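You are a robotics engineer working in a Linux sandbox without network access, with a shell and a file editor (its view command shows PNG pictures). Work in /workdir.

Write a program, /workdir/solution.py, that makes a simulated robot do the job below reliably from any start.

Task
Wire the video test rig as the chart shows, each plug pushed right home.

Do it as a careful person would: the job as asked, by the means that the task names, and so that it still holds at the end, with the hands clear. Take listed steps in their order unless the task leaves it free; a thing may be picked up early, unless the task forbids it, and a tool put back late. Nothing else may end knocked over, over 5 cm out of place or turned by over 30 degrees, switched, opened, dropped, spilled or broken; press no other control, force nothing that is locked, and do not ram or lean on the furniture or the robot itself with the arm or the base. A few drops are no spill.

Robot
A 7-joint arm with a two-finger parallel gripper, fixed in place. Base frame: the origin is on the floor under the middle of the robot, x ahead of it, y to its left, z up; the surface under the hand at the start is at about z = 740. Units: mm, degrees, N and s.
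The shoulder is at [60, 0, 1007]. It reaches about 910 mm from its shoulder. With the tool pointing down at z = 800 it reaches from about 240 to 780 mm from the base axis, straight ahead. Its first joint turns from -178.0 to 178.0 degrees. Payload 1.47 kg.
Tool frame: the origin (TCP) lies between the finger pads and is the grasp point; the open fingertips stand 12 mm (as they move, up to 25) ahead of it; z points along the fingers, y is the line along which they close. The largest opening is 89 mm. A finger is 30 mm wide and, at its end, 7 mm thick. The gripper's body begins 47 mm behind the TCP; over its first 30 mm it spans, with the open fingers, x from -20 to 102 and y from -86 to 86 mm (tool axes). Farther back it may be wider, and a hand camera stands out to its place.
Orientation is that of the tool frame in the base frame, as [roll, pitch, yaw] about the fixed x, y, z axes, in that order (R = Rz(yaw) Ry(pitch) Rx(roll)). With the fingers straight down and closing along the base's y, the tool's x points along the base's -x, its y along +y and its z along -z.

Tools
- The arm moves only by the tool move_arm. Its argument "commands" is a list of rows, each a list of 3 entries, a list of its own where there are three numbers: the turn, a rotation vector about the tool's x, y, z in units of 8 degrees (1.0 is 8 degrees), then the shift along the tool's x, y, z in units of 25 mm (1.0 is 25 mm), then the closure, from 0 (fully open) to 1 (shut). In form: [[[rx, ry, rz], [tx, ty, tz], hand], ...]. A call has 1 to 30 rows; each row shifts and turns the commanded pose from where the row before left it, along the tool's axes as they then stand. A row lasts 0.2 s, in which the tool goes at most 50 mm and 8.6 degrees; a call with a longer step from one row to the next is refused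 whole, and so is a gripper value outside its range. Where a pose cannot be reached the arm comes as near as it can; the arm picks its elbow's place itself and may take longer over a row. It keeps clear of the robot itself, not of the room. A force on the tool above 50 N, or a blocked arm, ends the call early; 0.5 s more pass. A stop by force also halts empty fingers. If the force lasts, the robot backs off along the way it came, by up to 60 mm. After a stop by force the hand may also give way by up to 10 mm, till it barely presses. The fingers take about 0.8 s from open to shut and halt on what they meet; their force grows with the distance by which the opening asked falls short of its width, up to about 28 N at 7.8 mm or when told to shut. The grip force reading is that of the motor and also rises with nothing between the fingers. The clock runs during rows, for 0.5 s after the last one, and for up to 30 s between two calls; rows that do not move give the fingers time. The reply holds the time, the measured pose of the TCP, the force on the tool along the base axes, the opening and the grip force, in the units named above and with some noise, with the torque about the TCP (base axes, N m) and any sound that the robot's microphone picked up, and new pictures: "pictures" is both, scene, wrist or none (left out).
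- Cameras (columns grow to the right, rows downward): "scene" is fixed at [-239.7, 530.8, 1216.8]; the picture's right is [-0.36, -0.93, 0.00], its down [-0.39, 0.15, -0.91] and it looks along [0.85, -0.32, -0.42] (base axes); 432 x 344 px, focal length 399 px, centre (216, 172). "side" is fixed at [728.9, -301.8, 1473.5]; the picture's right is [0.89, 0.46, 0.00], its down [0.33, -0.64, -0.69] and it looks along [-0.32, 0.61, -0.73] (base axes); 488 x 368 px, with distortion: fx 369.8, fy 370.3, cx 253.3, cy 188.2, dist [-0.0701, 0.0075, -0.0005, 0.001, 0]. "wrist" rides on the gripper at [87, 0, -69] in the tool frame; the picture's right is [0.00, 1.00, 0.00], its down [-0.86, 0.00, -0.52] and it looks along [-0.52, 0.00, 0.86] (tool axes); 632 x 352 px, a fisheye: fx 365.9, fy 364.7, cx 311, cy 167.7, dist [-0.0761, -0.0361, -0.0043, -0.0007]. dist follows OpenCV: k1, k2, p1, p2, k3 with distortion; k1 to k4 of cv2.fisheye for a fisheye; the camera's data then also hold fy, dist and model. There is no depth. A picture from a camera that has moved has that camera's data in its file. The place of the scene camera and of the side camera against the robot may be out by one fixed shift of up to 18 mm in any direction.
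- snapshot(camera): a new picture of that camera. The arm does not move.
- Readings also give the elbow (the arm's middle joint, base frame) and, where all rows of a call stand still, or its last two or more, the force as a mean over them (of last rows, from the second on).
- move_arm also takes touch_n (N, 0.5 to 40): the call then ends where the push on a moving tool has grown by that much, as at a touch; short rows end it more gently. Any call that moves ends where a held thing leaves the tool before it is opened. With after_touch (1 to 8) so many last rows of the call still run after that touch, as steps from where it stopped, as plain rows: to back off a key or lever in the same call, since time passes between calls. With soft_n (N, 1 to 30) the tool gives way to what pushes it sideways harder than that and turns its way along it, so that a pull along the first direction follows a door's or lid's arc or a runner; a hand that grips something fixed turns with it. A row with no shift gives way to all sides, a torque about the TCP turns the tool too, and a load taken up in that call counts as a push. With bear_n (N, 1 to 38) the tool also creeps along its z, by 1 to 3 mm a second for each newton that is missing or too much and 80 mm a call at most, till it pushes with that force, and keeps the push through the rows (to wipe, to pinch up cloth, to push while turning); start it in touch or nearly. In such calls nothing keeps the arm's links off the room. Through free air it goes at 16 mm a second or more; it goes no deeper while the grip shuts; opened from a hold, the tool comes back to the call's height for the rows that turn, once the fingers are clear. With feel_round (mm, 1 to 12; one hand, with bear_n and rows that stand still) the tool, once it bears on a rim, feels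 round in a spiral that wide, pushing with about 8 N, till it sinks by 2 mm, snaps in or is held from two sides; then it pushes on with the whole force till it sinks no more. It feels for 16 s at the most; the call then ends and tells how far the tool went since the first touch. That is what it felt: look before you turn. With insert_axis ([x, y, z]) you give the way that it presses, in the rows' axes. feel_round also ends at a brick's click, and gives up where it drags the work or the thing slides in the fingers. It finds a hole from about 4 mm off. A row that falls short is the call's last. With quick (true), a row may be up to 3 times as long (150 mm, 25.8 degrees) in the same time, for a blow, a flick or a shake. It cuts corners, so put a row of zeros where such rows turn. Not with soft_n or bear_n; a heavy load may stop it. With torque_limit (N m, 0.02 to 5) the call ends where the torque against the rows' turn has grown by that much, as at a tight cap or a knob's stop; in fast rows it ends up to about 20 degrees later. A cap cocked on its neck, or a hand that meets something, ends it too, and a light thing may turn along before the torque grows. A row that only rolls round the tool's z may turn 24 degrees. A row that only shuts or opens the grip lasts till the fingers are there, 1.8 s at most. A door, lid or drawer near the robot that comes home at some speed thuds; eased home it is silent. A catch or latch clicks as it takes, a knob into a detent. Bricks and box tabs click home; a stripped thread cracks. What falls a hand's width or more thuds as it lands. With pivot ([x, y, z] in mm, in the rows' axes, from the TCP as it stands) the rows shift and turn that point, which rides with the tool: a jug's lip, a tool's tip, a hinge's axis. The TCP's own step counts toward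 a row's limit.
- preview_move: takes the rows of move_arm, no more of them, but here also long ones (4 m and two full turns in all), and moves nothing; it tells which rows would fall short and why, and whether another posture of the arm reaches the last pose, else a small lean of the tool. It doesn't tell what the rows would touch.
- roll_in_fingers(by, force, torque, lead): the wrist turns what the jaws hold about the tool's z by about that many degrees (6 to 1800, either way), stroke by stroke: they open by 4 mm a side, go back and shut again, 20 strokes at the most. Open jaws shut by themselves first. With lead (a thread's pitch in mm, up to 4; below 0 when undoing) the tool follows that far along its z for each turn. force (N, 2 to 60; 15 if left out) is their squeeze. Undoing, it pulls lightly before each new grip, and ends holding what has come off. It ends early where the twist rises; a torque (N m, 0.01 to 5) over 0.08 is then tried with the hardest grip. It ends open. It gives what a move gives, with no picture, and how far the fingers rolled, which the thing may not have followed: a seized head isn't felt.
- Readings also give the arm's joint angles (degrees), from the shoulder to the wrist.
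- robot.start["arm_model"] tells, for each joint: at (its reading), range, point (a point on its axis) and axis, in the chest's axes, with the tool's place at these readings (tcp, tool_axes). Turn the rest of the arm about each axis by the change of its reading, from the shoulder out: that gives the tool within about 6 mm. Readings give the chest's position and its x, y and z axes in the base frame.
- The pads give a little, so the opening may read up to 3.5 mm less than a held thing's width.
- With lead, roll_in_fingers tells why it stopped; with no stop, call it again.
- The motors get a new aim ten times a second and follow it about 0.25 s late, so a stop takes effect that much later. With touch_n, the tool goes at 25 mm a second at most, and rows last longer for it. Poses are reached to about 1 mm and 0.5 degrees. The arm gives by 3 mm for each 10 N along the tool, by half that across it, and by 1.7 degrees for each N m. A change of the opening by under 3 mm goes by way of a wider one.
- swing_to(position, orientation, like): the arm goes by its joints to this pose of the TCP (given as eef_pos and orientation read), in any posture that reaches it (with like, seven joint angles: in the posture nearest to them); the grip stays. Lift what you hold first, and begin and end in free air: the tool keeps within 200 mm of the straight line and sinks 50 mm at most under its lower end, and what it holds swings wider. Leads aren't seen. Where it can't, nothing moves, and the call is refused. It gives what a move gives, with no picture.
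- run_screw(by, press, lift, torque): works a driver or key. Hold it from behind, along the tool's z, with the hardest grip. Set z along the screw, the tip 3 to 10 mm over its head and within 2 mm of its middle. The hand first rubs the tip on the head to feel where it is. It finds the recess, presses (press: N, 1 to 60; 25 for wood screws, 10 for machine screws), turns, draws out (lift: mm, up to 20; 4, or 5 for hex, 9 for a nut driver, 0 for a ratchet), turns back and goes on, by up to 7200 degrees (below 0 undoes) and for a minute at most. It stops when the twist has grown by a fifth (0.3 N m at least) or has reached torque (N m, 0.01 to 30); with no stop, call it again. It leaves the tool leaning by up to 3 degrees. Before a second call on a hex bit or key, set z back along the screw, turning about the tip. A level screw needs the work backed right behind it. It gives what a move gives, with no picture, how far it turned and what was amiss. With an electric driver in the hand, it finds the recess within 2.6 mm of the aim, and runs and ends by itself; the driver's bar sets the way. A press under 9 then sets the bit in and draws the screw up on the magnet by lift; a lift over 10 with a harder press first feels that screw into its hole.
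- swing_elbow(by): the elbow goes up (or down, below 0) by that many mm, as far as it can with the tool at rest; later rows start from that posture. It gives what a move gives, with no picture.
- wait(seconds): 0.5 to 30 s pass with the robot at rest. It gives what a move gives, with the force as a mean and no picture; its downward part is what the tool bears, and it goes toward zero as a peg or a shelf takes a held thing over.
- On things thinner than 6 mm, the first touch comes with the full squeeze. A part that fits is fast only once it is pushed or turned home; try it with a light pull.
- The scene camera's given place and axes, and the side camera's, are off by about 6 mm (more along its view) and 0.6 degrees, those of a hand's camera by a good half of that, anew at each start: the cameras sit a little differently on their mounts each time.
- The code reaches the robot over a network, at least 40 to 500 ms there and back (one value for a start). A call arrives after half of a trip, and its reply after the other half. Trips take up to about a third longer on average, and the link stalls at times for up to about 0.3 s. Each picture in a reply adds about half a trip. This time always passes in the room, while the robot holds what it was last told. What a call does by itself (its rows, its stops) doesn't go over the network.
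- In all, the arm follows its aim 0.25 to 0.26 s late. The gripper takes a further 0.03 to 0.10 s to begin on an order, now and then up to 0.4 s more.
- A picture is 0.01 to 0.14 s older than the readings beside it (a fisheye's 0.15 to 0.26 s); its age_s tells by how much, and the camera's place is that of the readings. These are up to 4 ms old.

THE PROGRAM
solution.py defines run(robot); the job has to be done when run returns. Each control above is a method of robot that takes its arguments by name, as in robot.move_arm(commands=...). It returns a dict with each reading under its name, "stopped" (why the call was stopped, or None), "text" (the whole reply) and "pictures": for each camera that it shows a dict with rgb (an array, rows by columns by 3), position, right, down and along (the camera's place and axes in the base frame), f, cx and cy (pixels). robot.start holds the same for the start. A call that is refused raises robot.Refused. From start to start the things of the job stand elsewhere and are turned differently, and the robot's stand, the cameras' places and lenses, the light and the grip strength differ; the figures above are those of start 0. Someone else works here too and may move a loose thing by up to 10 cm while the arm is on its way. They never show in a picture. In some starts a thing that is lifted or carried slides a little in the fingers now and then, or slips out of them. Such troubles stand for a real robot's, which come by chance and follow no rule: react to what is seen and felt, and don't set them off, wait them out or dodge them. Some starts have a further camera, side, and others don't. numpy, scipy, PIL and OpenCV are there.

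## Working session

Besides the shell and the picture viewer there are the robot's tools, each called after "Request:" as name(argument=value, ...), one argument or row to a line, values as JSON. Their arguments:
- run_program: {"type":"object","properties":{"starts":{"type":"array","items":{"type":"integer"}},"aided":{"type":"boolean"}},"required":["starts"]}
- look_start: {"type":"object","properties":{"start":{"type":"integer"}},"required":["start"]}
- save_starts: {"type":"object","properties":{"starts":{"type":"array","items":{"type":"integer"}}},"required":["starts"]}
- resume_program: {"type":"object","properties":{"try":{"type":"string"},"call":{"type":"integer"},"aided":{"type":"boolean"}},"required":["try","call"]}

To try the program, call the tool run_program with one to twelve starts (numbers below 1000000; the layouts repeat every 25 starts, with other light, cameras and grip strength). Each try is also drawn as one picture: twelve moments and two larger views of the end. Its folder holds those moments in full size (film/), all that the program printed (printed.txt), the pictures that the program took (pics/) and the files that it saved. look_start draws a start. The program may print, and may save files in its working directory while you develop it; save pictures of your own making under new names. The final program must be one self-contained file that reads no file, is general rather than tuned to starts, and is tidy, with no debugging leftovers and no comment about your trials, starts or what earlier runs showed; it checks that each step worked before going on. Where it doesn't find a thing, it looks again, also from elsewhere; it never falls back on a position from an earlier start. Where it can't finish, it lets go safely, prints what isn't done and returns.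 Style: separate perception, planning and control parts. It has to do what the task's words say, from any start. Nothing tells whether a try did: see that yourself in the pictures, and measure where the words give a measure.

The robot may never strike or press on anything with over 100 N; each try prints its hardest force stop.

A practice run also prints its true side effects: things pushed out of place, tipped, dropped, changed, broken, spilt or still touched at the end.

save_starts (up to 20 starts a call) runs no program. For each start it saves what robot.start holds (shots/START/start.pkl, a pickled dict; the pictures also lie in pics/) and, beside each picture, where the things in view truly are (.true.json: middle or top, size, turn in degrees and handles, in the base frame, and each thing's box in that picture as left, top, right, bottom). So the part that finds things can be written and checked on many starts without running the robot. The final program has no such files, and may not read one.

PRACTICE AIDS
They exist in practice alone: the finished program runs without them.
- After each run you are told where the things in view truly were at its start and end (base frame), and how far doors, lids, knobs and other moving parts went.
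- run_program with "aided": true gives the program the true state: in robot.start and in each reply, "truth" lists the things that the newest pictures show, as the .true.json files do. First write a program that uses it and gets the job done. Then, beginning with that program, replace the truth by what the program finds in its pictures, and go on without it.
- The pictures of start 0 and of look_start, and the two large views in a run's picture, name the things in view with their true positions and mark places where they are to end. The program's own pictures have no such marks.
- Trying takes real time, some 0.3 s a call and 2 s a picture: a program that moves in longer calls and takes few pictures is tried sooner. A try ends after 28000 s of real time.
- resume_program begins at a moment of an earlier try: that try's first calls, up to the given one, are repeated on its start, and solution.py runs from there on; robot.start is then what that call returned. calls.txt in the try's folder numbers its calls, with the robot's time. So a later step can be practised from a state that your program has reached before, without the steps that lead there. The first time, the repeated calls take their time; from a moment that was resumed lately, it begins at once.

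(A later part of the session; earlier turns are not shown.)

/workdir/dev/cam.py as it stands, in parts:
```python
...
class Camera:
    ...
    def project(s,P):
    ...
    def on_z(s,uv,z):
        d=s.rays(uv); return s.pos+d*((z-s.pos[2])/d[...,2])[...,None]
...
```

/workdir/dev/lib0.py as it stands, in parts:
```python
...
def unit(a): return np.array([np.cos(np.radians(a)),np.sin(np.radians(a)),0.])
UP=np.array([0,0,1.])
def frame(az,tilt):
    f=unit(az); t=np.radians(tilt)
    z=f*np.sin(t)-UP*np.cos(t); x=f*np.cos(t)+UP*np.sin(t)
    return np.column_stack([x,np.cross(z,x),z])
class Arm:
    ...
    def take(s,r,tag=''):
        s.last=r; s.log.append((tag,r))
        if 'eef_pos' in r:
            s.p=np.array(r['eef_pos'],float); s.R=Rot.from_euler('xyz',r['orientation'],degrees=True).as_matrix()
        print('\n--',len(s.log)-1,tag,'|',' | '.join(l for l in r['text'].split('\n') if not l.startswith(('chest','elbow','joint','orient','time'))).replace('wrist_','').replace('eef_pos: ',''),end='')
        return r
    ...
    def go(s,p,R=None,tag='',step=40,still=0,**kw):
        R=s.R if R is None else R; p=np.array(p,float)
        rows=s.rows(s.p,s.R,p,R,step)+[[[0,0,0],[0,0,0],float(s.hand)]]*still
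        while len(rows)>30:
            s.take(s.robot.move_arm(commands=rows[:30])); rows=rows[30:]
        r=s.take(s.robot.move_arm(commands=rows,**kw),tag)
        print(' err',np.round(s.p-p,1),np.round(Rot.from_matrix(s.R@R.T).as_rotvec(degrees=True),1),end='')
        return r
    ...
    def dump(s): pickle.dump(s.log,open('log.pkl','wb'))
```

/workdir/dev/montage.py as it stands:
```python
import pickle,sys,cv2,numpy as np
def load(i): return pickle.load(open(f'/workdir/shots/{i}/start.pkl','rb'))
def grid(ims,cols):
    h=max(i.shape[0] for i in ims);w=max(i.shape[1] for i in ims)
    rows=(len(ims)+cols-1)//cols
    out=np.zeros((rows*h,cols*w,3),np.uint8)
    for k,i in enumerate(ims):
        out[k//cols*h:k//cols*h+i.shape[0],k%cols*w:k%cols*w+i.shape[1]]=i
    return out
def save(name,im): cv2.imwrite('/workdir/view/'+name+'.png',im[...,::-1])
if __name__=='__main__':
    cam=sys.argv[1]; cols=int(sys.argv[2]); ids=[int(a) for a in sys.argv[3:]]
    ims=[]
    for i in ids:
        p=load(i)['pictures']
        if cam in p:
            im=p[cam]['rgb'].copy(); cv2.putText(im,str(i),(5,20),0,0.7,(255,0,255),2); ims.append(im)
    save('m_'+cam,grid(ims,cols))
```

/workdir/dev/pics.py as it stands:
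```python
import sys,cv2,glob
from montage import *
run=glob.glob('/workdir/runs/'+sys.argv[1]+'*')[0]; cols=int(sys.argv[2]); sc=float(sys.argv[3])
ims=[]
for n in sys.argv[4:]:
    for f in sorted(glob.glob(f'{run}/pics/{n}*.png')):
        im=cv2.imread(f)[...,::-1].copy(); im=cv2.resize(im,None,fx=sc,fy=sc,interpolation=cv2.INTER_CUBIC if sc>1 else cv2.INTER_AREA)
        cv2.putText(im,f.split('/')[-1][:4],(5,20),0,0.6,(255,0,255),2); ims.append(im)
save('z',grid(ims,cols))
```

```bash
cd /workdir && sed -e 's/| force: [^|]*//' -e 's/grip_force/gf/' runs/004_start0/printed.txt | head -38 | cut -c1-250; ls runs/004_start0/pics/*.png | xargs -n1 basename | tr '\n' ' '; python3 dev/pics.py 004 3 1 '00[1-9]_w' '0[1-9]?_w'
```

```text
-- 0 start | [361.6, 134.9, 1058.0] | torque: [0.0, -0.01, -0.01] | opening: 88.7 | gf: 0.0
-- 1 swing | [400.4, 259.6, 999.8] | torque: [-0.04, 0.0, 0.0] | opening: 88.7 | gf: 0.0
-- 2 over | [294.0, 484.7, 818.6] | mean force: [-0.06, 0.8, -0.08] | torque: [-0.03, 0.01, 0.01] | opening: 30.6 | gf: 0.0 err [ 0.8  2.  -1.7] [ 0.  -0.3 -0.1]
-- 3 over | [293.7, 482.7, 787.3] | torque: [0.01, -0.03, 0.0] | opening: 30.6 | gf: 0.0 err [ 0.5  0.  -1. ] [ 0.1  0.1 -0. ]
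-- 4 fix | [293.7, 482.9, 789.9] | torque: [0.01, 0.05, -0.01] | opening: 30.6 | gf: 0.1 err [0.5 0.2 1.6] [-0.  -0.3 -0.1]
-- 5 fix | [292.0, 481.9, 788.6] | torque: [-0.01, 0.01, -0.03] | opening: 30.6 | gf: 0.0 err [-1.2 -0.8  0.3] [ 0.2  0.2 -0.1]
-- 6 down | [293.4, 481.8, 770.8] | torque: [0.0, -0.02, -0.02] | opening: 30.6 | gf: 0.0 err [ 0.2 -0.9  0.5] [-0.  -0.2  0. ]
-- 7 grip | [293.6, 481.5, 770.8] | mean force: [-0.28, 0.01, -0.05] | torque: [0.02, 0.0, 0.0] | opening: 12.8 | gf: 28.0
-- 8 lift | [293.4, 483.2, 816.2] | mean force: [0.06, -0.01, 0.01] | torque: [0.03, -0.01, 0.0] | opening: 12.8 | gf: 27.3 err [0.2 0.5 0.9] [-0.1  0.3 -0. ]
-- 9 front | [323.1, 433.7, 799.1] | mean force: [0.29, 0.05, 0.07] | torque: [0.01, -0.02, 0.02] | opening: 12.8 | gf: 27.8 err [-0.1 -0.3 -0.7] [ 0.  -0.3  0.3]
-- 10 front | [344.8, 454.6, 799.4] | mean force: [-0.04, 0.37, -0.28] | torque: [-0.05, -0.02, 0.0] | opening: 12.8 | gf: 28.1 err [ 0.3 -0.5 -0.4] [ 0.2  0.2 -0.2]
-- 11 pre | [361.7, 473.2, 799.9] | torque: [0.02, -0.02, -0.02] | opening: 12.8 | gf: 28.4 err [-1.2 -0.3  0.1] [-0.1 -0.1  0.2]
-- 12 fix | [362.8, 473.2, 799.5] | torque: [-0.06, 0.0, 0.0] | opening: 12.8 | gf: 27.5 err [-0.1 -0.3 -0.3] [-0.2  0.1  0.1]
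-- 13 fix | [362.6, 473.4, 799.8] | mean force: [-2.39, -1.81, -0.8] | torque: [-0.05, 0.07, 0.03] | opening: 12.8 | gf: 27.7 err [-0.3 -0.1  0. ] [-0.   0.1 -0.3]
-- 14 push -12 | [363.7, 473.6, 798.7] | mean force: [-12.35, -12.5, 3.58] | torque: [-0.19, 0.24, -0.01] | opening: 12.8 | gf: 27.2 err [-3.5 -4.1 -1.1] [-0.4  0.9  0.2]
-- 15 push -9 | [364.1, 475.1, 797.1] | mean force: [-22.37, -24.2, 4.98] | torque: [-0.4, 0.36, -0.07] | opening: 12.8 | gf: 28.1 err [-5.2 -4.7 -2.7] [-1.3  0.7  0. ]
-- 16 push -6 | [371.4, 482.5, 797.4] | mean force: [-19.15, -20.3, -0.49] | torque: [-0.52, 0.47, -0.05] | opening: 12.8 | gf: 27.4 err [-0.   0.6 -2.4] [-0.1  0.  -0.2]
-- 17 push -3 | [372.6, 483.2, 798.5] | mean force: [-22.26, -22.64, -1.06] | torque: [-0.58, 0.54, -0.04] | opening: 12.8 | gf: 28.3 err [-0.9 -0.8 -1.3] [-0.4  0.3 -0.1]
-- 18 push -1 | [376.1, 486.0, 800.8] | mean force: [-20.91, -22.15, 0.46] | torque: [-0.54, 0.49, -0.08] | opening: 13.6 | gf: 27.8 err [1.2 0.5 1. ] [ 0.4 -0.2  0.2]
-- 19 push 1 | [376.2, 486.1, 800.8] | mean force: [-21.96, -23.43, 2.1] | torque: [-0.49, 0.47, -0.09] | opening: 13.2 | gf: 27.8 err [-0.2 -0.8  1. ] [ 0.1 -0.1  0.2]
-- 20 push 3 | [376.1, 486.3, 801.0] | mean force: [-26.73, -27.75, 6.2] | torque: [-0.52, 0.47, 0.06] | opening: 13.2 | gf: 28.2 err [-1.7 -2.   1.2] [-0.1  0.1 -0. ]
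-- 21 grip | [376.1, 486.3, 800.9] | mean force: [-26.76, -28.03, 5.94] | torque: [-0.45, 0.55, 0.09] | opening: 13.2 | gf: 27.8
-- 22 pull | [376.1, 486.3, 800.9] | mean force: [-23.94, -26.13, 4.24] | torque: [-0.44, 0.49, 0.1] | opening: 13.2 | gf: 28.7 err [1.4 1.4 0. ] [ 0.  -0.1 -0. ]
-- 23 pull | [376.0, 486.2, 800.8] | mean force: [-20.08, -21.98, 2.34] | torque: [-0.4, 0.46, 0.03] | opening: 13.2 | gf: 27.9 err [ 1.3  1.3 -0.1] [ 0.1 -0.1  0. ]
-- 24 push | [376.1, 486.3, 800.9] | mean force: [-25.98, -28.52, 7.24] | torque: [-0.47, 0.42, 0.01] | opening: 13.2 | gf: 27.7 err [-1.7 -2.   1.1] [-0.1  0.1 -0. ]
-- 25 grip | [375.8, 486.3, 800.3] | mean force: [-0.42, -0.44, -0.02] | torque: [0.02, 0.04, -0.02] | opening: 27.3 | gf: 0.1
-- 26 off | [378.4, 489.2, 839.8] | mean force: [-0.94, -0.98, -0.56] | torque: [0.03, 0.03, 0.01] | opening: 27.3 | gf: 0.0 err [ 9.7 10.   4.5] [ 1.6 -1.7 -0. ]
-- 27 off | [356.4, 469.7, 854.3] | mean force: [-0.87, -0.4, 0.75] | torque: [0.02, 0.0, 0.0] | opening: 27.3 | gf: 0.1 err [-0.7  1.7 -0.5] [ 0.2  0.4 -0.1]
-- 28 off | [300.4, 413.4, 973.9] | mean force: [-0.37, -0.5, -0.37] | torque: [0.01, 0.01, -0.01] | opening: 27.3 | gf: 0.1 err [ 0.7  0.1 -0.4] [-0.  -0.3  0.1]
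-- 29 over | [491.3, 243.0, 819.7] | mean force: [0.45, -0.2, -0.26] | torque: [-0.01, 0.01, -0.01] | opening: 31.2 | gf: 0.0 err [-0.5 -0.8 -0.6] [ 0.3  0.1 -0.1]
-- 30 over | [493.3, 244.7, 788.3] | torque: [0.03, -0.03, 0.0] | opening: 31.2 | gf: 0.2 err [1.5 0.9 0. ] [-0.1  0.1 -0.1]
-- 31 fix | [491.3, 242.8, 788.4] | torque: [-0.03, 0.02, -0.03] | opening: 31.2 | gf: 0.0 err [-0.5 -1.   0.1] [-0.1  0.1 -0.1]
-- 32 fix | [491.6, 244.0, 788.3] | torque: [0.01, -0.02, 0.01] | opening: 31.2 | gf: 0.1 err [-0.2  0.2  0. ] [ 0.1 -0.5  0.1]
-- 33 down | [491.7, 243.5, 770.8] | torque: [-0.03, 0.02, 0.03] | opening: 31.2 | gf: 0.0 err [-0.1 -0.3  0.5] [ 0.3  0.1 -0.1]
-- 34 grip | [491.7, 243.7, 770.8] | mean force: [0.27, -0.05, -0.23] | torque: [0.0, 0.01, 0.0] | opening: 12.8 | gf: 28.0
-- 35 lift | [491.4, 244.2, 816.5] | mean force: [-0.35, -0.26, 0.39] | torque: [0.0, -0.03, 0.01] | opening: 12.8 | gf: 28.2 err [-0.4  0.4  1.2] [ 0.3 -0.1  0.3]
-- 36 front | [536.9, 221.7, 800.0] | mean force: [-0.12, -0.36, -0.21] | torque: [-0.01, 0.0, 0.0] | opening: 12.8 | gf: 27.8 err [-0.7 -2.4  0.2] [ 0.1 -0.1 -0. ]
000_scene.png 000_side.png 000_wrist.png 007_wrist.png 008_wrist.png 010_wrist.png 011_scene.png 011_wrist.png 012_wrist.png 015_wrist.png 025_scene.png 025_wrist.png 030_wrist.png 031_wrist.png 032_wrist.png 034_scene.png 034_wrist.png 040_wrist.png 041_wrist.png 042_wrist.png 043_scene.png 043_wrist.png 044_wrist.png 047_wrist.png 050_scene.png 050_wrist.png 055_wrist.png 056_wrist.png 057_wrist.png 058_scene.png 058_wrist.png 
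```

View /workdir/view/z.png

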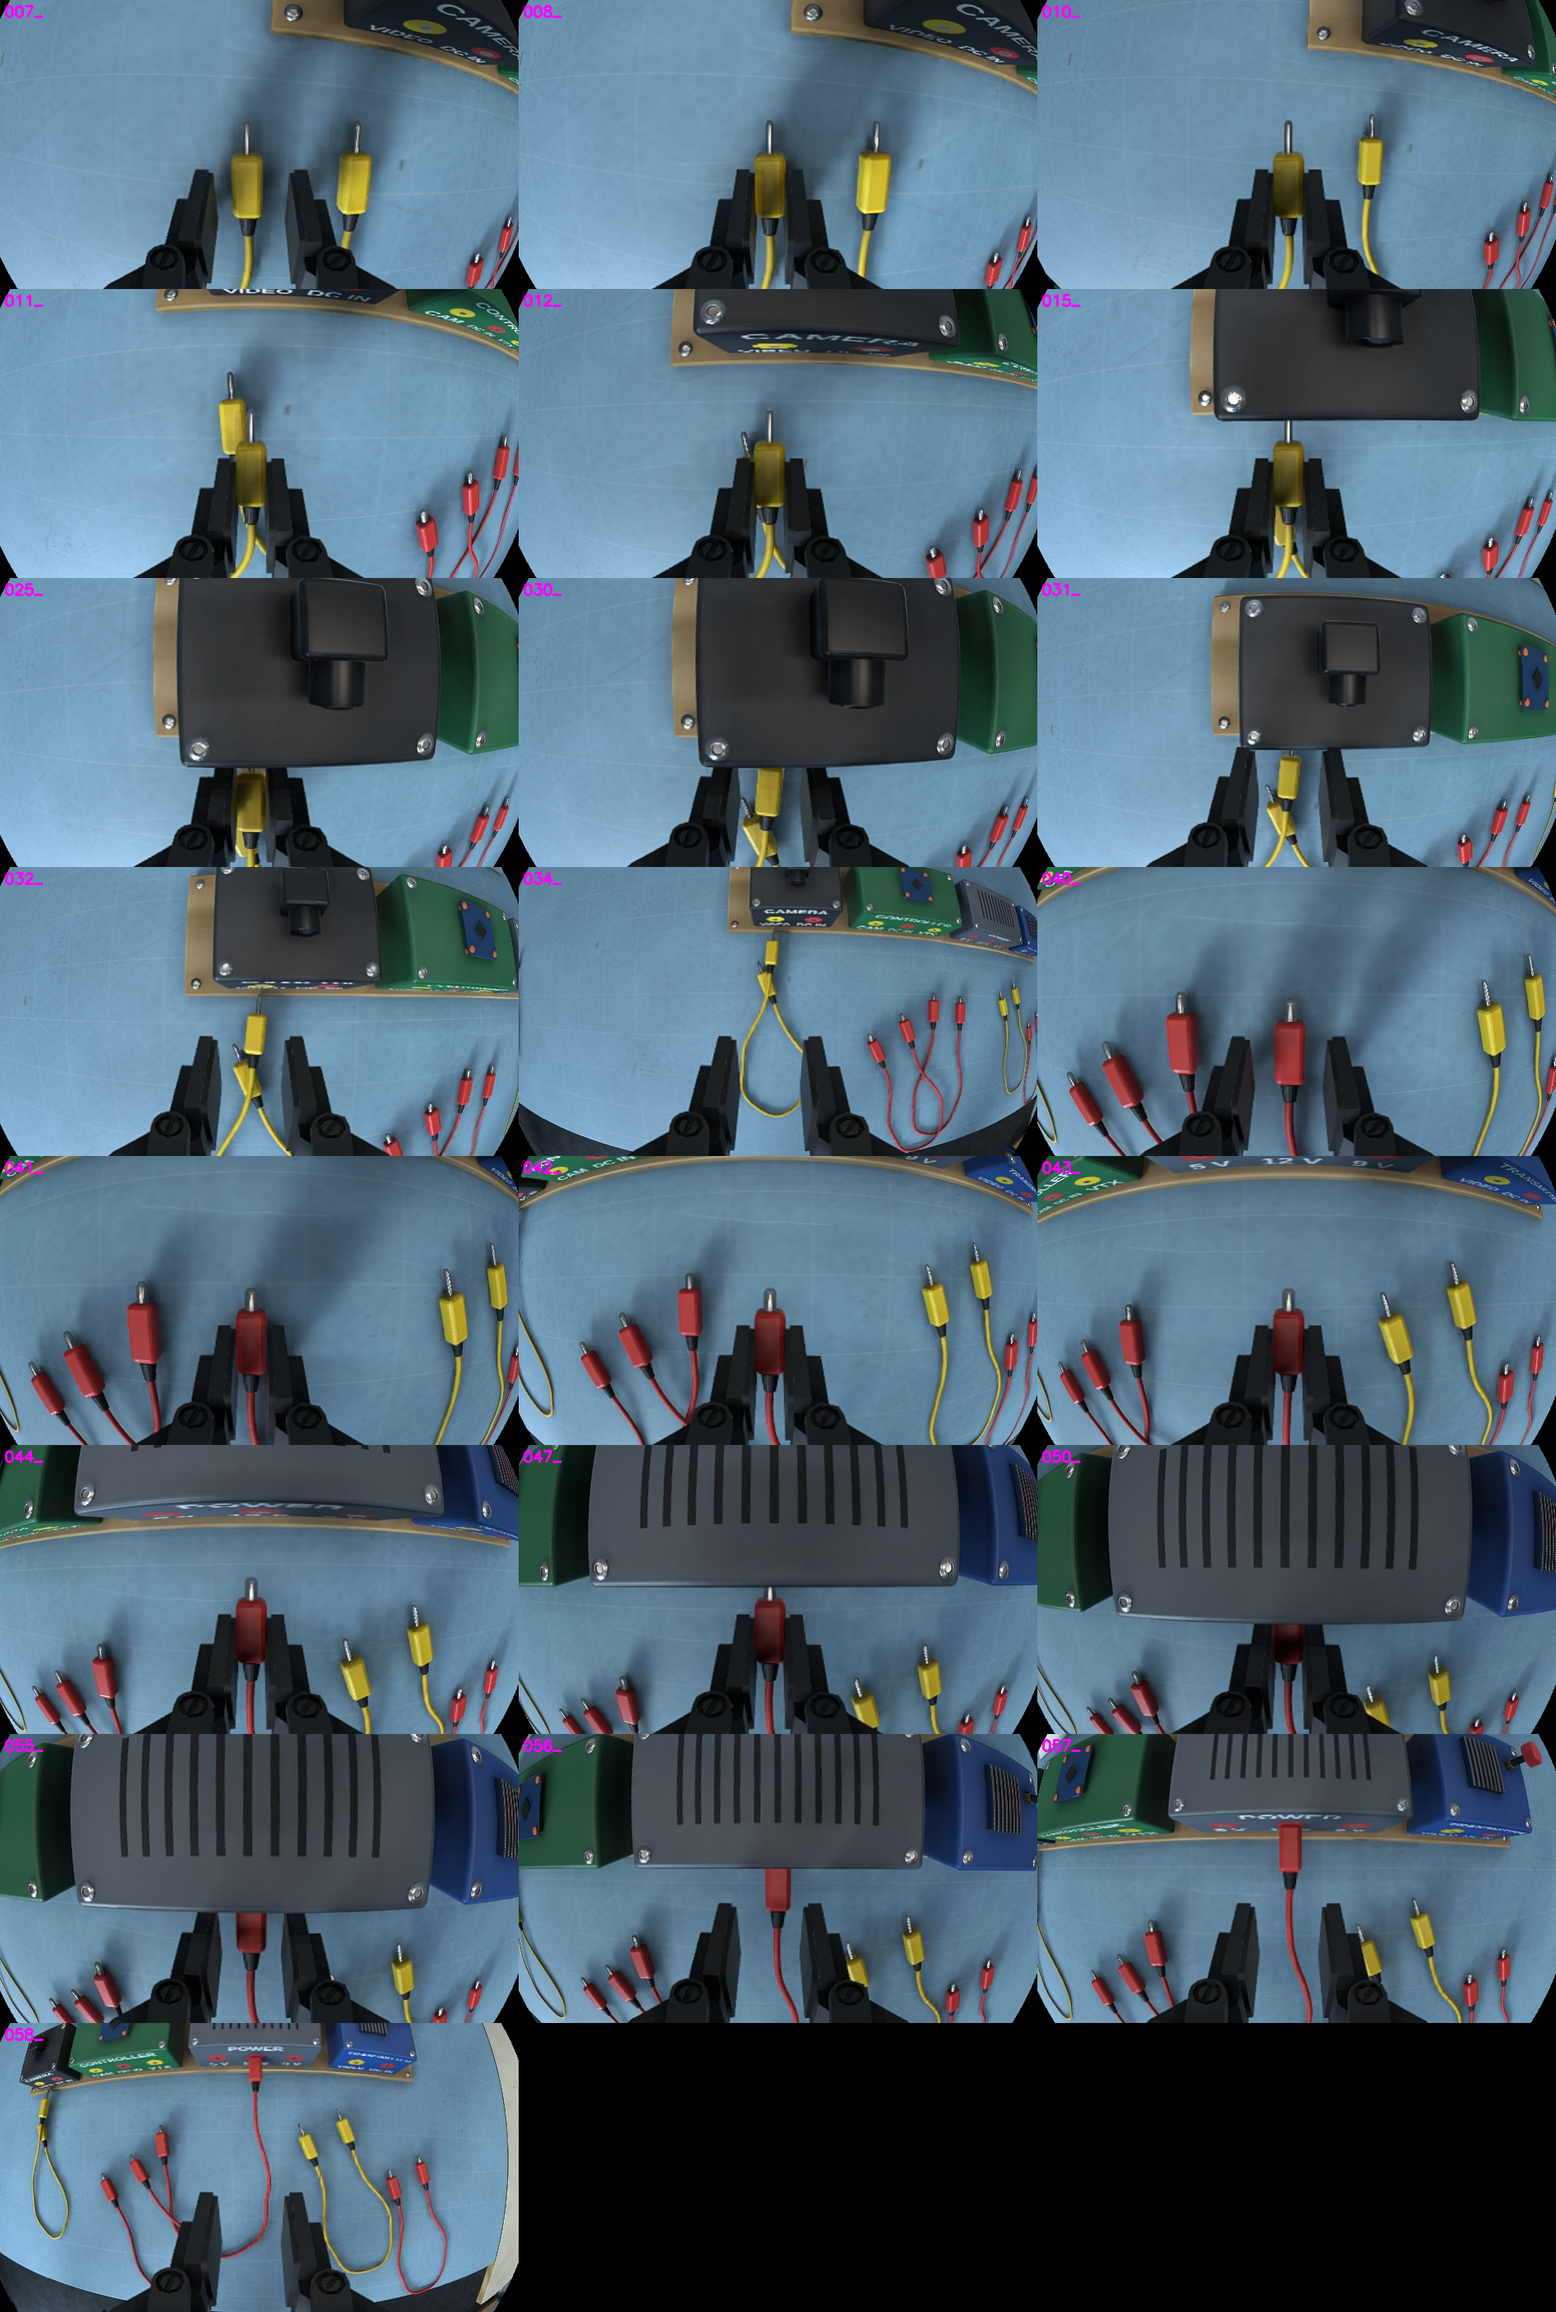

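```bash
cd /workdir && python3 - <<'EOF'
s=open('/workdir/dev/lib0.py').read()
s=s.replace("""        R=s.R if R is None else R; p=np.array(p,float)
        rows=s.rows(s.p,s.R,p,R,step)""","""        R=s.Rc if R is None else R; p=np.array(p,float)
        p0,R0=s.pc,s.Rc; s.pc,s.Rc=p,R
        rows=s.rows(p0,R0,p,R,step)""").replace("        print(' err',","        r['cmd']=(p,R)\n        print(' err',")
open('/workdir/dev/lib0.py','w').write(s)
EOF
cat dev/lib0.py > solution.py; cat >> solution.py <<'EOF'
import io,contextlib
def run(robot):
    with contextlib.redirect_stdout(open('out.txt','w')):
        a=Arm(robot)
        try: main(a,robot)
        finally: a.dump(); print(flush=True)
def main(a,robot):
    az=44.85; f=unit(az); r=unit(az-90); S0=np.array([394.8,505.2,781.])
    def view(u,dist,daz,pitch,**kw):
        R=frame(az+daz,31+pitch); d=unit(az+daz)*np.sin(np.radians(pitch))-UP*np.cos(np.radians(pitch))
        return S0+r*u-f*kw.get('v',0)-d*dist-R@[87,0,-69],R
    p,R=view(225,400,0,20,v=80)
    a.take(robot.swing_to(position=p.tolist(),orientation=Rot.from_matrix(R).as_euler('xyz',degrees=True).tolist(),like=[35,-20,0,80,0,70,0]),'swing')
    a.pc,a.Rc=p,R
    a.go(p,R,pictures='wrist',still=1)
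    for u,dist,daz,pitch,h in ((80,200,25,35,0),(110,220,-25,35,.3),(225,200,0,20,.6),(340,220,20,35,.85),(370,200,-25,35,.85)):
        a.hand=h
        a.go(*view(u,dist,daz,pitch,v=30),pictures='wrist',still=2)
    a.hand=0
    for u in (450,300,150,0):
        a.go(*view(u,300,0,0,v=170),pictures='wrist',still=2)
    for u in (50,225,400):
        a.go(*view(u,300,0,20,v=130),pictures='wrist',still=2)
    if robot.start['eef_pos'][0]==361.6:
        p,R=view(300,150,0,20,v=30)
        a.go(p,R,pictures='wrist',still=2)
        for k,d in enumerate((.01,0,.3,0,1,0,3,0)):
            a.go(p+r*d,R,'n',pictures='wrist',still=1)
        for k in range(4):
            a.go(p+[r,-r,UP,-f][k]*30,R)
            a.go(p,R,'n',pictures='wrist',still=0)
            a.go(p,R,'n',pictures='wrist',still=0)
EOF
```

```text
(no output)
```

Request:
run_program(
  starts=[0,25,50,75,100,125],
  aided=true,
)

```text
start 0: the program ran to its end; ended at 53 s after 35 calls; force stops 1, the hardest at 50 N; side effects: none; picture: runs/005_start0/film.png
truly, at the start (base frame, mm): yellow video lead middle [251.0, 396.0, 743.0]; yellow video plug middle [303.0, 494.0, 746.0], turned -41.0 degrees; yellow video plug middle [340.0, 463.0, 746.0], turned -41.0 degrees; red power lead middle [364.0, 208.0, 745.0]; red power plug middle [378.0, 314.0, 746.0], turned -17.0 degrees; red power plug middle [423.0, 301.0, 747.0], turned -22.0 degrees; red power lead middle [409.0, 197.0, 743.0]; red power plug middle [469.0, 290.0, 746.0], turned -45.0 degrees; red power plug middle [501.0, 253.0, 746.0], turned -45.0 degrees; yellow video lead middle [565.0, 75.0, 743.0]; yellow video plug middle [584.0, 184.0, 746.0], turned -23.0 degrees; yellow video plug middle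 [628.0, 166.0, 746.0], turned -23.0 degrees; red power lead middle [604.0, -36.0, 743.0]; red power plug middle [626.0, 71.0, 746.0], turned -24.0 degrees; red power plug middle [670.0, 51.0, 746.0], turned -24.0 degrees
truly, at the end (base frame, mm): yellow video lead middle [251.0, 396.0, 743.0]; yellow video plug middle [303.0, 494.0, 746.0], turned -41.0 degrees; yellow video plug middle [340.0, 463.0, 746.0], turned -41.0 degrees; red power lead middle [364.0, 208.0, 745.0]; red power plug middle [378.0, 314.0, 746.0], turned -17.0 degrees; red power plug middle [423.0, 301.0, 747.0], turned -22.0 degrees; red power lead middle [409.0, 197.0, 743.0]; red power plug middle [469.0, 290.0, 746.0], turned -45.0 degrees; red power plug middle [501.0, 253.0, 746.0], turned -45.0 degrees; yellow video lead middle [565.0, 75.0, 743.0]; yellow video plug middle [584.0, 184.0, 746.0], turned -23.0 degrees; yellow video plug middle [628.0, 166.0, 746.0], turned -23.0 degrees; red power lead middle [604.0, -36.0, 743.0]; red power plug middle [626.0, 71.0, 746.0], turned -24.0 degrees; red power plug middle [670.0, 51.0, 746.0], turned -24.0 degrees; wiring chart middle [672.0, 578.0, 873.0], turned -38.0 degrees

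start 25: the program ran to its end; ended at 28 s after 14 calls; force stops 0; side effects: none; picture: runs/005_start25/film.png
truly, at the start (base frame, mm): yellow video lead middle [251.0, 396.0, 743.0]; yellow video plug middle [303.0, 494.0, 746.0], turned -41.0 degrees; yellow video plug middle [340.0, 463.0, 746.0], turned -41.0 degrees; red power lead middle [364.0, 208.0, 745.0]; red power plug middle [378.0, 314.0, 746.0], turned -17.0 degrees; red power plug middle [423.0, 301.0, 747.0], turned -22.0 degrees; red power lead middle [409.0, 197.0, 743.0]; red power plug middle [469.0, 290.0, 746.0], turned -45.0 degrees; red power plug middle [501.0, 253.0, 746.0], turned -45.0 degrees; yellow video lead middle [565.0, 75.0, 743.0]; yellow video plug middle [584.0, 184.0, 746.0], turned -23.0 degrees; yellow video plug middle [628.0, 166.0, 746.0], turned -23.0 degrees; red power lead middle [604.0, -36.0, 743.0]; red power plug middle [626.0, 71.0, 746.0], turned -24.0 degrees; red power plug middle [670.0, 51.0, 746.0], turned -24.0 degrees
truly, at the end (base frame, mm): yellow video lead middle [251.0, 396.0, 743.0]; yellow video plug middle [303.0, 494.0, 746.0], turned -41.0 degrees; yellow video plug middle [340.0, 463.0, 746.0], turned -41.0 degrees; red power lead middle [364.0, 208.0, 745.0]; red power plug middle [378.0, 314.0, 746.0], turned -17.0 degrees; red power plug middle [423.0, 301.0, 747.0], turned -22.0 degrees; red power lead middle [409.0, 197.0, 743.0]; red power plug middle [469.0, 290.0, 746.0], turned -45.0 degrees; red power plug middle [501.0, 253.0, 746.0], turned -45.0 degrees; yellow video lead middle [565.0, 75.0, 743.0]; yellow video plug middle [584.0, 184.0, 746.0], turned -23.0 degrees; yellow video plug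 middle [628.0, 166.0, 746.0], turned -23.0 degrees; red power lead middle [604.0, -36.0, 743.0]; red power plug middle [626.0, 71.0, 746.0], turned -24.0 degrees; red power plug middle [670.0, 51.0, 746.0], turned -24.0 degrees; wiring chart middle [672.0, 578.0, 873.0], turned -38.0 degrees

start 50: the program ran to its end; ended at 30 s after 14 calls; force stops 0; side effects: none; picture: runs/005_start50/film.png
truly, at the start (base frame, mm): yellow video lead middle [251.0, 396.0, 743.0]; yellow video plug middle [303.0, 494.0, 746.0], turned -41.0 degrees; yellow video plug middle [340.0, 463.0, 746.0], turned -41.0 degrees; red power lead middle [364.0, 208.0, 745.0]; red power plug middle [378.0, 314.0, 746.0], turned -17.0 degrees; red power plug middle [423.0, 301.0, 747.0], turned -22.0 degrees; red power lead middle [409.0, 197.0, 743.0]; red power plug middle [469.0, 290.0, 746.0], turned -45.0 degrees; red power plug middle [501.0, 253.0, 746.0], turned -45.0 degrees; yellow video lead middle [565.0, 75.0, 743.0]; yellow video plug middle [584.0, 184.0, 746.0], turned -23.0 degrees; yellow video plug middle [628.0, 166.0, 746.0], turned -23.0 degrees; red power lead middle [604.0, -36.0, 743.0]; red power plug middle [626.0, 71.0, 746.0], turned -24.0 degrees; red power plug middle [670.0, 51.0, 746.0], turned -24.0 degrees
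truly, at the end (base frame, mm): yellow video lead middle [251.0, 396.0, 743.0]; yellow video plug middle [303.0, 494.0, 746.0], turned -41.0 degrees; yellow video plug middle [340.0, 463.0, 746.0], turned -41.0 degrees; red power lead middle [364.0, 208.0, 745.0]; red power plug middle [378.0, 314.0, 746.0], turned -17.0 degrees; red power plug middle [423.0, 301.0, 747.0], turned -22.0 degrees; red power lead middle [409.0, 197.0, 743.0]; red power plug middle [469.0, 290.0, 746.0], turned -45.0 degrees; red power plug middle [501.0, 253.0, 746.0], turned -45.0 degrees; yellow video lead middle [565.0, 75.0, 743.0]; yellow video plug middle [584.0, 184.0, 746.0], turned -23.0 degrees; yellow video plug middle [628.0, 166.0, 746.0], turned -23.0 degrees; red power lead middle [604.0, -36.0, 743.0]; red power plug middle [626.0, 71.0, 746.0], turned -24.0 degrees; red power plug middle [670.0, 51.0, 746.0], turned -24.0 degrees; wiring chart middle [672.0, 578.0, 873.0], turned -38.0 degrees

start 75: the program ran to its end; ended at 28 s after 14 calls; force stops 0; side effects: none; picture: runs/005_start75/film.png
truly, at the start (base frame, mm): yellow video lead middle [251.0, 396.0, 743.0]; yellow video plug middle [303.0, 494.0, 746.0], turned -41.0 degrees; yellow video plug middle [340.0, 463.0, 746.0], turned -41.0 degrees; red power lead middle [364.0, 208.0, 745.0]; red power plug middle [378.0, 314.0, 746.0], turned -17.0 degrees; red power plug middle [423.0, 301.0, 747.0], turned -22.0 degrees; red power lead middle [409.0, 197.0, 743.0]; red power plug middle [469.0, 290.0, 746.0], turned -45.0 degrees; red power plug middle [501.0, 253.0, 746.0], turned -45.0 degrees; yellow video lead middle [565.0, 75.0, 743.0]; yellow video plug middle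 [584.0, 184.0, 746.0], turned -23.0 degrees; yellow video plug middle [628.0, 166.0, 746.0], turned -23.0 degrees; red power lead middle [604.0, -36.0, 743.0]; red power plug middle [626.0, 71.0, 746.0], turned -24.0 degrees; red power plug middle [670.0, 51.0, 746.0], turned -24.0 degrees
truly, at the end (base frame, mm): yellow video lead middle [251.0, 396.0, 743.0]; yellow video plug middle [303.0, 494.0, 746.0], turned -41.0 degrees; yellow video plug middle [340.0, 463.0, 746.0], turned -41.0 degrees; red power lead middle [364.0, 208.0, 745.0]; red power plug middle [378.0, 314.0, 746.0], turned -17.0 degrees; red power plug middle [423.0, 301.0, 747.0], turned -22.0 degrees; red power lead middle [409.0, 197.0, 743.0]; red power plug middle [469.0, 290.0, 746.0], turned -45.0 degrees; red power plug middle [501.0, 253.0, 746.0], turned -45.0 degrees; yellow video lead middle [565.0, 75.0, 743.0]; yellow video plug middle [584.0, 184.0, 746.0], turned -23.0 degrees; yellow video plug middle [628.0, 166.0, 746.0], turned -23.0 degrees; red power lead middle [604.0, -36.0, 743.0]; red power plug middle [626.0, 71.0, 746.0], turned -24.0 degrees; red power plug middle [670.0, 51.0, 746.0], turned -24.0 degrees; wiring chart middle [672.0, 578.0, 873.0], turned -38.0 degrees

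start 100: the program ran to its end; ended at 30 s after 14 calls; force stops 0; side effects: none; picture: runs/005_start100/film.png
truly, at the start (base frame, mm): yellow video lead middle [251.0, 396.0, 743.0]; yellow video plug middle [303.0, 494.0, 746.0], turned -41.0 degrees; yellow video plug middle [340.0, 463.0, 746.0], turned -41.0 degrees; red power lead middle [364.0, 208.0, 745.0]; red power plug middle [378.0, 314.0, 746.0], turned -17.0 degrees; red power plug middle [423.0, 301.0, 747.0], turned -22.0 degrees; red power lead middle [409.0, 197.0, 743.0]; red power plug middle [469.0, 289.0, 746.0], turned -45.0 degrees; red power plug middle [501.0, 253.0, 746.0], turned -45.0 degrees; yellow video lead middle [565.0, 74.0, 743.0]; yellow video plug middle [584.0, 184.0, 746.0], turned -23.0 degrees; yellow video plug middle [629.0, 166.0, 746.0], turned -23.0 degrees; red power lead middle [604.0, -36.0, 743.0]; red power plug middle [626.0, 70.0, 746.0], turned -24.0 degrees; red power plug middle [670.0, 51.0, 746.0], turned -24.0 degrees; wiring chart middle [673.0, 578.0, 873.0], turned -38.0 degrees
truly, at the end (base frame, mm): yellow video lead middle [251.0, 396.0, 743.0]; yellow video plug middle [303.0, 494.0, 746.0], turned -41.0 degrees; yellow video plug middle [340.0, 463.0, 746.0], turned -41.0 degrees; red power lead middle [364.0, 208.0, 745.0]; red power plug middle [378.0, 314.0, 746.0], turned -17.0 degrees; red power plug middle [423.0, 301.0, 747.0], turned -22.0 degrees; red power lead middle [409.0, 197.0, 743.0]; red power plug middle [469.0, 289.0, 746.0], turned -45.0 degrees; red power plug middle [501.0, 253.0, 746.0], turned -45.0 degrees; yellow video lead middle [565.0, 74.0, 743.0]; yellow video plug middle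 [584.0, 184.0, 746.0], turned -23.0 degrees; yellow video plug middle [629.0, 166.0, 746.0], turned -23.0 degrees; red power lead middle [604.0, -36.0, 743.0]; red power plug middle [626.0, 70.0, 746.0], turned -24.0 degrees; red power plug middle [670.0, 51.0, 746.0], turned -24.0 degrees; wiring chart middle [673.0, 578.0, 873.0], turned -38.0 degrees

start 125: the program ran to its end; ended at 29 s after 14 calls; force stops 0; side effects: none; picture: runs/005_start125/film.png
truly, at the start (base frame, mm): yellow video lead middle [251.0, 396.0, 743.0]; yellow video plug middle [303.0, 494.0, 746.0], turned -41.0 degrees; yellow video plug middle [340.0, 463.0, 746.0], turned -41.0 degrees; red power lead middle [364.0, 208.0, 745.0]; red power plug middle [378.0, 314.0, 746.0], turned -17.0 degrees; red power plug middle [423.0, 301.0, 747.0], turned -22.0 degrees; red power lead middle [409.0, 197.0, 743.0]; red power plug middle [469.0, 290.0, 746.0], turned -45.0 degrees; red power plug middle [501.0, 253.0, 746.0], turned -45.0 degrees; yellow video lead middle [565.0, 75.0, 743.0]; yellow video plug middle [584.0, 184.0, 746.0], turned -23.0 degrees; yellow video plug middle [628.0, 166.0, 746.0], turned -23.0 degrees; red power lead middle [604.0, -36.0, 743.0]; red power plug middle [626.0, 71.0, 746.0], turned -24.0 degrees; red power plug middle [670.0, 51.0, 746.0], turned -24.0 degrees
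truly, at the end (base frame, mm): yellow video lead middle [251.0, 396.0, 743.0]; yellow video plug middle [303.0, 494.0, 746.0], turned -41.0 degrees; yellow video plug middle [340.0, 463.0, 746.0], turned -41.0 degrees; red power lead middle [364.0, 208.0, 745.0]; red power plug middle [378.0, 314.0, 746.0], turned -17.0 degrees; red power plug middle [423.0, 301.0, 747.0], turned -22.0 degrees; red power lead middle [409.0, 197.0, 743.0]; red power plug middle [469.0, 290.0, 746.0], turned -45.0 degrees; red power plug middle [501.0, 253.0, 746.0], turned -45.0 degrees; yellow video lead middle [565.0, 75.0, 743.0]; yellow video plug middle [584.0, 184.0, 746.0], turned -23.0 degrees; yellow video plug middle [628.0, 166.0, 746.0], turned -23.0 degrees; red power lead middle [604.0, -36.0, 743.0]; red power plug middle [626.0, 71.0, 746.0], turned -24.0 degrees; red power plug middle [670.0, 51.0, 746.0], turned -24.0 degrees; wiring chart middle [672.0, 578.0, 873.0], turned -38.0 degrees
```

```bash
cd /workdir; ls runs
```

```text
003_start0
004_start0
005_start0
005_start100
005_start125
005_start25
005_start50
005_start75
```

```bash
cd /workdir && grep -n -i "stopped\|reach" runs/005_*/out.txt | sed -e 's/| force.*grip_force//' | cut -c1-330; python3 - <<'EOF'
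import sys,json; sys.path.insert(0,'dev')
from montage import *
from cam import *
from lib0 import *
log=pickle.load(open('runs/005_start0/log.pkl','rb'))
az=44.85; f=unit(az); r=unit(az-90); B=np.array([r,f,UP])
ref=None
for k,(t,x) in enumerate(log):
    if 'cmd' not in x or 'wrist' not in x['pictures']: continue
    c=Camera(x['pictures']['wrist']); p,R=x['cmd']
    Rm=Rot.from_euler('xyz',x['orientation'],degrees=True).as_matrix()
    s=''
    if k>=15:
        g=cv2.cvtColor(c.rgb,cv2.COLOR_RGB2GRAY).astype(np.float32)[20:150,200:420]
        if ref is None: ref=g; P=c.on_z(np.array([310,85.]),785)
        W=np.eye(2,3,dtype=np.float32)
        try:
            cv2.findTransformECC(ref,g,W,cv2.MOTION_TRANSLATION); s=(np.round(W[:,2],1),np.round(c.project(P)-[310,85],1))
        except Exception: pass
    print(k,np.round(B@(x['eef_pos']-p),1),np.round(B@(c.pos-p-R@[87,0,-69]),1),np.round(B@Rot.from_matrix(Rm@R.T).as_rotvec(degrees=True),2),np.round(Rm.T@(c.pos-x['eef_pos']),1),*s,np.round(x['joint angles']).astype(int) if k<16 else '')
EOF
```

```text
runs/005_start0/out.txt:6:-- 4  | [379.4, 357.6, 845.0] : 0.1 | out of reach, approached as far as the arm can: row 4 (row 4: joint 5 at its end (1 is at the shoulder); short by 6.0 mm and 6.0 degrees) err [ 21.  -15.   -8.7] [ 0.1  0.1 27.1]
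runs/005_start0/out.txt:13:-- 11  | [310.4, 285.5, 967.6] : 0.1 | out of reach, approached as far as the arm can: row 4 (row 4: the arm would meet the robot's body; short by 24.0 mm and 0.0 degrees) err [ 63.8 -72.3  -9.4] [ 0.   0.  27.2]
runs/005_start0/out.txt:17:-- 15  | [644.9, 278.4, 830.6] : 0.2 | stops so far: 1, the hardest at 50 N | stopped in row 7: the force on the tool passed its limit at 50 N (the readings are from after the stop); the commanded pose is now the measured one err [97.  44.  19.7] [-0.   0.4 27.5]
runs/005_start100/out.txt:6:-- 4  | [383.1, 356.2, 844.8] : 0.2 | out of reach, approached as far as the arm can: row 4 (row 4: joint 5, 7 at its end (1 is at the shoulder); short by 7.0 mm and 6.0 degrees) err [ 24.7 -16.4  -8.9] [ 0.4  0.1 30.1]
runs/005_start125/out.txt:6:-- 4  | [382.8, 355.0, 843.3] : 0.0 | out of reach, approached as far as the arm can: row 4 (row 4: joint 5, 7 at its end (1 is at the shoulder); short by 7.0 mm and 7.0 degrees) err [ 24.4 -17.6 -10.4] [ 0.3  0.1 30. ]
runs/005_start25/out.txt:6:-- 4  | [383.6, 354.8, 844.3] : 0.0 | out of reach, approached as far as the arm can: row 4 (row 4: joint 5, 7 at its end (1 is at the shoulder); short by 8.0 mm and 6.0 degrees) err [ 25.2 -17.8  -9.4] [ 0.3  0.1 29.8]
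runs/005_start50/out.txt:6:-- 4  | [384.9, 355.8, 844.0] : 0.0 | out of reach, approached as far as the arm can: row 4 (row 4: joint 5, 7 at its end (1 is at the shoulder); short by 9.0 mm and 7.0 degrees) err [ 26.5 -16.8  -9.7] [ 0.2  0.1 30. ]
runs/005_start75/out.txt:6:-- 4  | [383.7, 356.1, 843.7] : 0.3 | out of reach, approached as far as the arm can: row 4 (row 4: joint 5, 7 at its end (1 is at the shoulder); short by 7.0 mm and 7.0 degrees) err [ 25.3 -16.5 -10. ] [-0.  -0.1 29.9]
2 [-0.6  0.2  0.1] [ 0.3 -0.1 -0.7] [0.1  0.19 0.08] [ 86.4   0.5 -68.6] [ -8 -54  28 159  75  44 -72]
3 [-0.9 -1.3  0. ] [-0.4 -1.5 -0.9] [-0.02 -0.19 -0.12] [ 85.8   0.8 -69.2] [ -16   14   50  147  135   41 -171]
4 [25.4  4.3 -8.7] [39.2  1.5 -9.7] [ 0.03  0.16 27.12] [ 85.9   0.7 -68.8] [ 136   34  -79  152  175   42 -141]
5 [ 0.3 73.6 -7.9] [ 0.7 73.3 -8.8] [ 0.07  0.15 27.21] [ 86.    0.5 -68.7] [  86   40  -68  125  111   64 -121]
6 [ -6.6 144.2  -8.5] [  4.5 151.2  -9.5] [-0.04 -0.12 27.07] [ 85.8   0.3 -69.1] [  39   63  -54   84  110  101 -128]
7 [ -2.7 125.    0.2] [  9.  120.3  -1.1] [ 0.9  -0.67 26.45] [ 86.1   0.2 -69. ] [  71   45  -54  120  145   57 -131]
8 [ 25.9 188.6 -10.5] [  8.8 184.4 -11.4] [-0.12  0.06 27.2 ] [ 86.2   0.5 -68.5] [ 44  50 -66  77  76  84 -96]
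9 [ 42.6 121.  -10.6] [ 25.5 116.6 -11.3] [-2.00e-02  8.00e-02  2.72e+01] [ 86.4   0.5 -68.6] [  86   35  -88  113   70   72 -100]
10 [59.5 53.4 -9.3] [42.6 49.  -9.8] [-2.00e-02  8.00e-02  2.72e+01] [ 86.3   0.6 -68.9] [ 129   46 -117  138   74   73  -95]
11 [96.2 -5.7 -9.4] [ 79.2 -10.1 -10.3] [ 0.    0.   27.15] [ 86.2   0.7 -68.5] [ 175   48 -138  154   64   56  -74]
12 [102.5  19.4  -7.6] [102.4  19.5  -8.4] [-0.11  0.04 27.23] [ 86.3   0.3 -68.6] [ 164   44 -141  163   92   60 -109]
13 [83.3 99.3 -8.7] [83.2 99.5 -9.6] [-1.000e-01 -2.000e-02  2.715e+01] [ 86.2   0.5 -68.5] [ 130    4 -123  135   75   50 -117]
14 [ 64.2 178.7 -11.9] [ 64.1 178.9 -12.5] [-1.000e-01 -2.000e-02  2.715e+01] [ 86.4   0.5 -68.7] [ 144  -33 -136  101   39   44  -99]
15 [37.2 99.8 19.7] [ 37.7 100.1  18.8] [-0.27  0.26 27.54] [ 86.    0.5 -68.9] [ 0. -0.] [-0. -0.] [ 157  -45 -132  108   45   18 -105]
16 [37.9 99.8 19.8] [ 38.6 100.1  19.1] [-0.27  0.26 27.54] [ 86.1   0.7 -69.1] [-3.7 -1.1] [-1.7 -0.1] 
17 [38.2 99.8 19.9] [ 38.6 100.1  19.1] [-0.27  0.26 27.54] [ 86.2   0.4 -68.9] [-4.1 -1.1] [-1.8 -0.1] 
18 [37.9 99.8 19.9] [ 38.3 100.1  19.1] [-0.27  0.26 27.54] [ 86.2   0.4 -68.9] [-4.1 -1.1] [-1.8 -0.1] 
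19 [38.2 99.8 19.9] [ 38.6 100.1  19.1] [-0.27  0.26 27.54] [ 86.2   0.4 -68.9] [-4.1 -1.1] [-1.8 -0.1] 
20 [37.7 99.9 20. ] [ 38.2 100.2  19.3] [-0.27  0.26 27.54] [ 86.2   0.4 -69. ] [-3.5 -0.9] [-2.8 -0.2] 
21 [39.4 99.9 20.1] [ 39.9 100.1  19.4] [-0.26  0.2  27.56] [ 86.2   0.6 -69. ] [-7.2 -1.7] [-4.7 -0.7] 
22 [ 35.7 100.1  19.9] [ 36.9 100.6  18.6] [-0.33  0.51 27.85] [ 85.7   0.7 -68.7] [-5.2 -1.3] [-2.6 -0.6] 
23 [38.  99.6 20. ] [ 38.3 100.2  19.1] [-0.27  0.26 27.64] [ 86.3   0.4 -68.6] [-4.  -1.1] [-1.4  0.1] 
25 [ 39.5 100.4  19.9] [ 40.6 101.3  19.1] [-0.46  0.61 27.9 ] [ 86.1   0.6 -68.9] [-6.1 -2.2] [-3.6 -0.7] 
26 [ 39.5 100.3  20.2] [ 40.4 100.6  19.3] [-0.29  0.32 27.72] [ 86.    0.8 -69. ] [-7.1 -1.7] [-4.4 -0.7] 
28 [37.  99.9 20.3] [ 37.5 100.4  19.1] [-0.27  0.26 27.74] [ 85.9   0.6 -68.5] [-1.9  0.1] [0.1 1. ] 
29 [ 37.1 100.1  20.7] [ 37.5 100.4  19.5] [-0.26  0.2  27.56] [ 85.8   0.5 -68.6] [-2.3  1. ] [-0.5  1.6] 
31 [ 39.4 100.2  20.3] [ 39.8 100.6  19.6] [-0.19  0.35 27.72] [ 86.4   0.3 -68.7] [-4.7 -1.5] [-3.6  0.6] 
32 [ 39.4 100.2  20.2] [ 40.  100.6  19.5] [-0.2   0.41 27.69] [ 86.4   0.4 -68.8] [-6.5 -1.1] [-3.7  0.4] 
34 [38.2 99.7 19.7] [ 38.5 100.1  19. ] [-0.26  0.2  27.56] [ 86.4   0.6 -68.8] [-5.1 -1.9] [-2.  -0.3] 
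35 [37.3 99.9 19.8] [ 37.9 100.2  18.9] [-0.27  0.26 27.64] [ 86.    0.5 -68.9] [-1.9 -0. ] [-0.3  0.4] 
```

```bash
cd /workdir && python3 - <<'EOF'
import sys,json; sys.path.insert(0,'dev')
from montage import *
a=cv2.imread('runs/003_start0/pics/042_wrist.png')[...,::-1][190:352,50:570]
b=cv2.imread('runs/004_start0/pics/007_wrist.png')[...,::-1][190:352,50:570]
g=lambda x:cv2.resize((255*(x/255.)**.6).astype(np.uint8),None,fx=3,fy=3,interpolation=cv2.INTER_CUBIC)
save('z',grid([g(a),g(b)],1))
EOF
```

```text
(no output)
```

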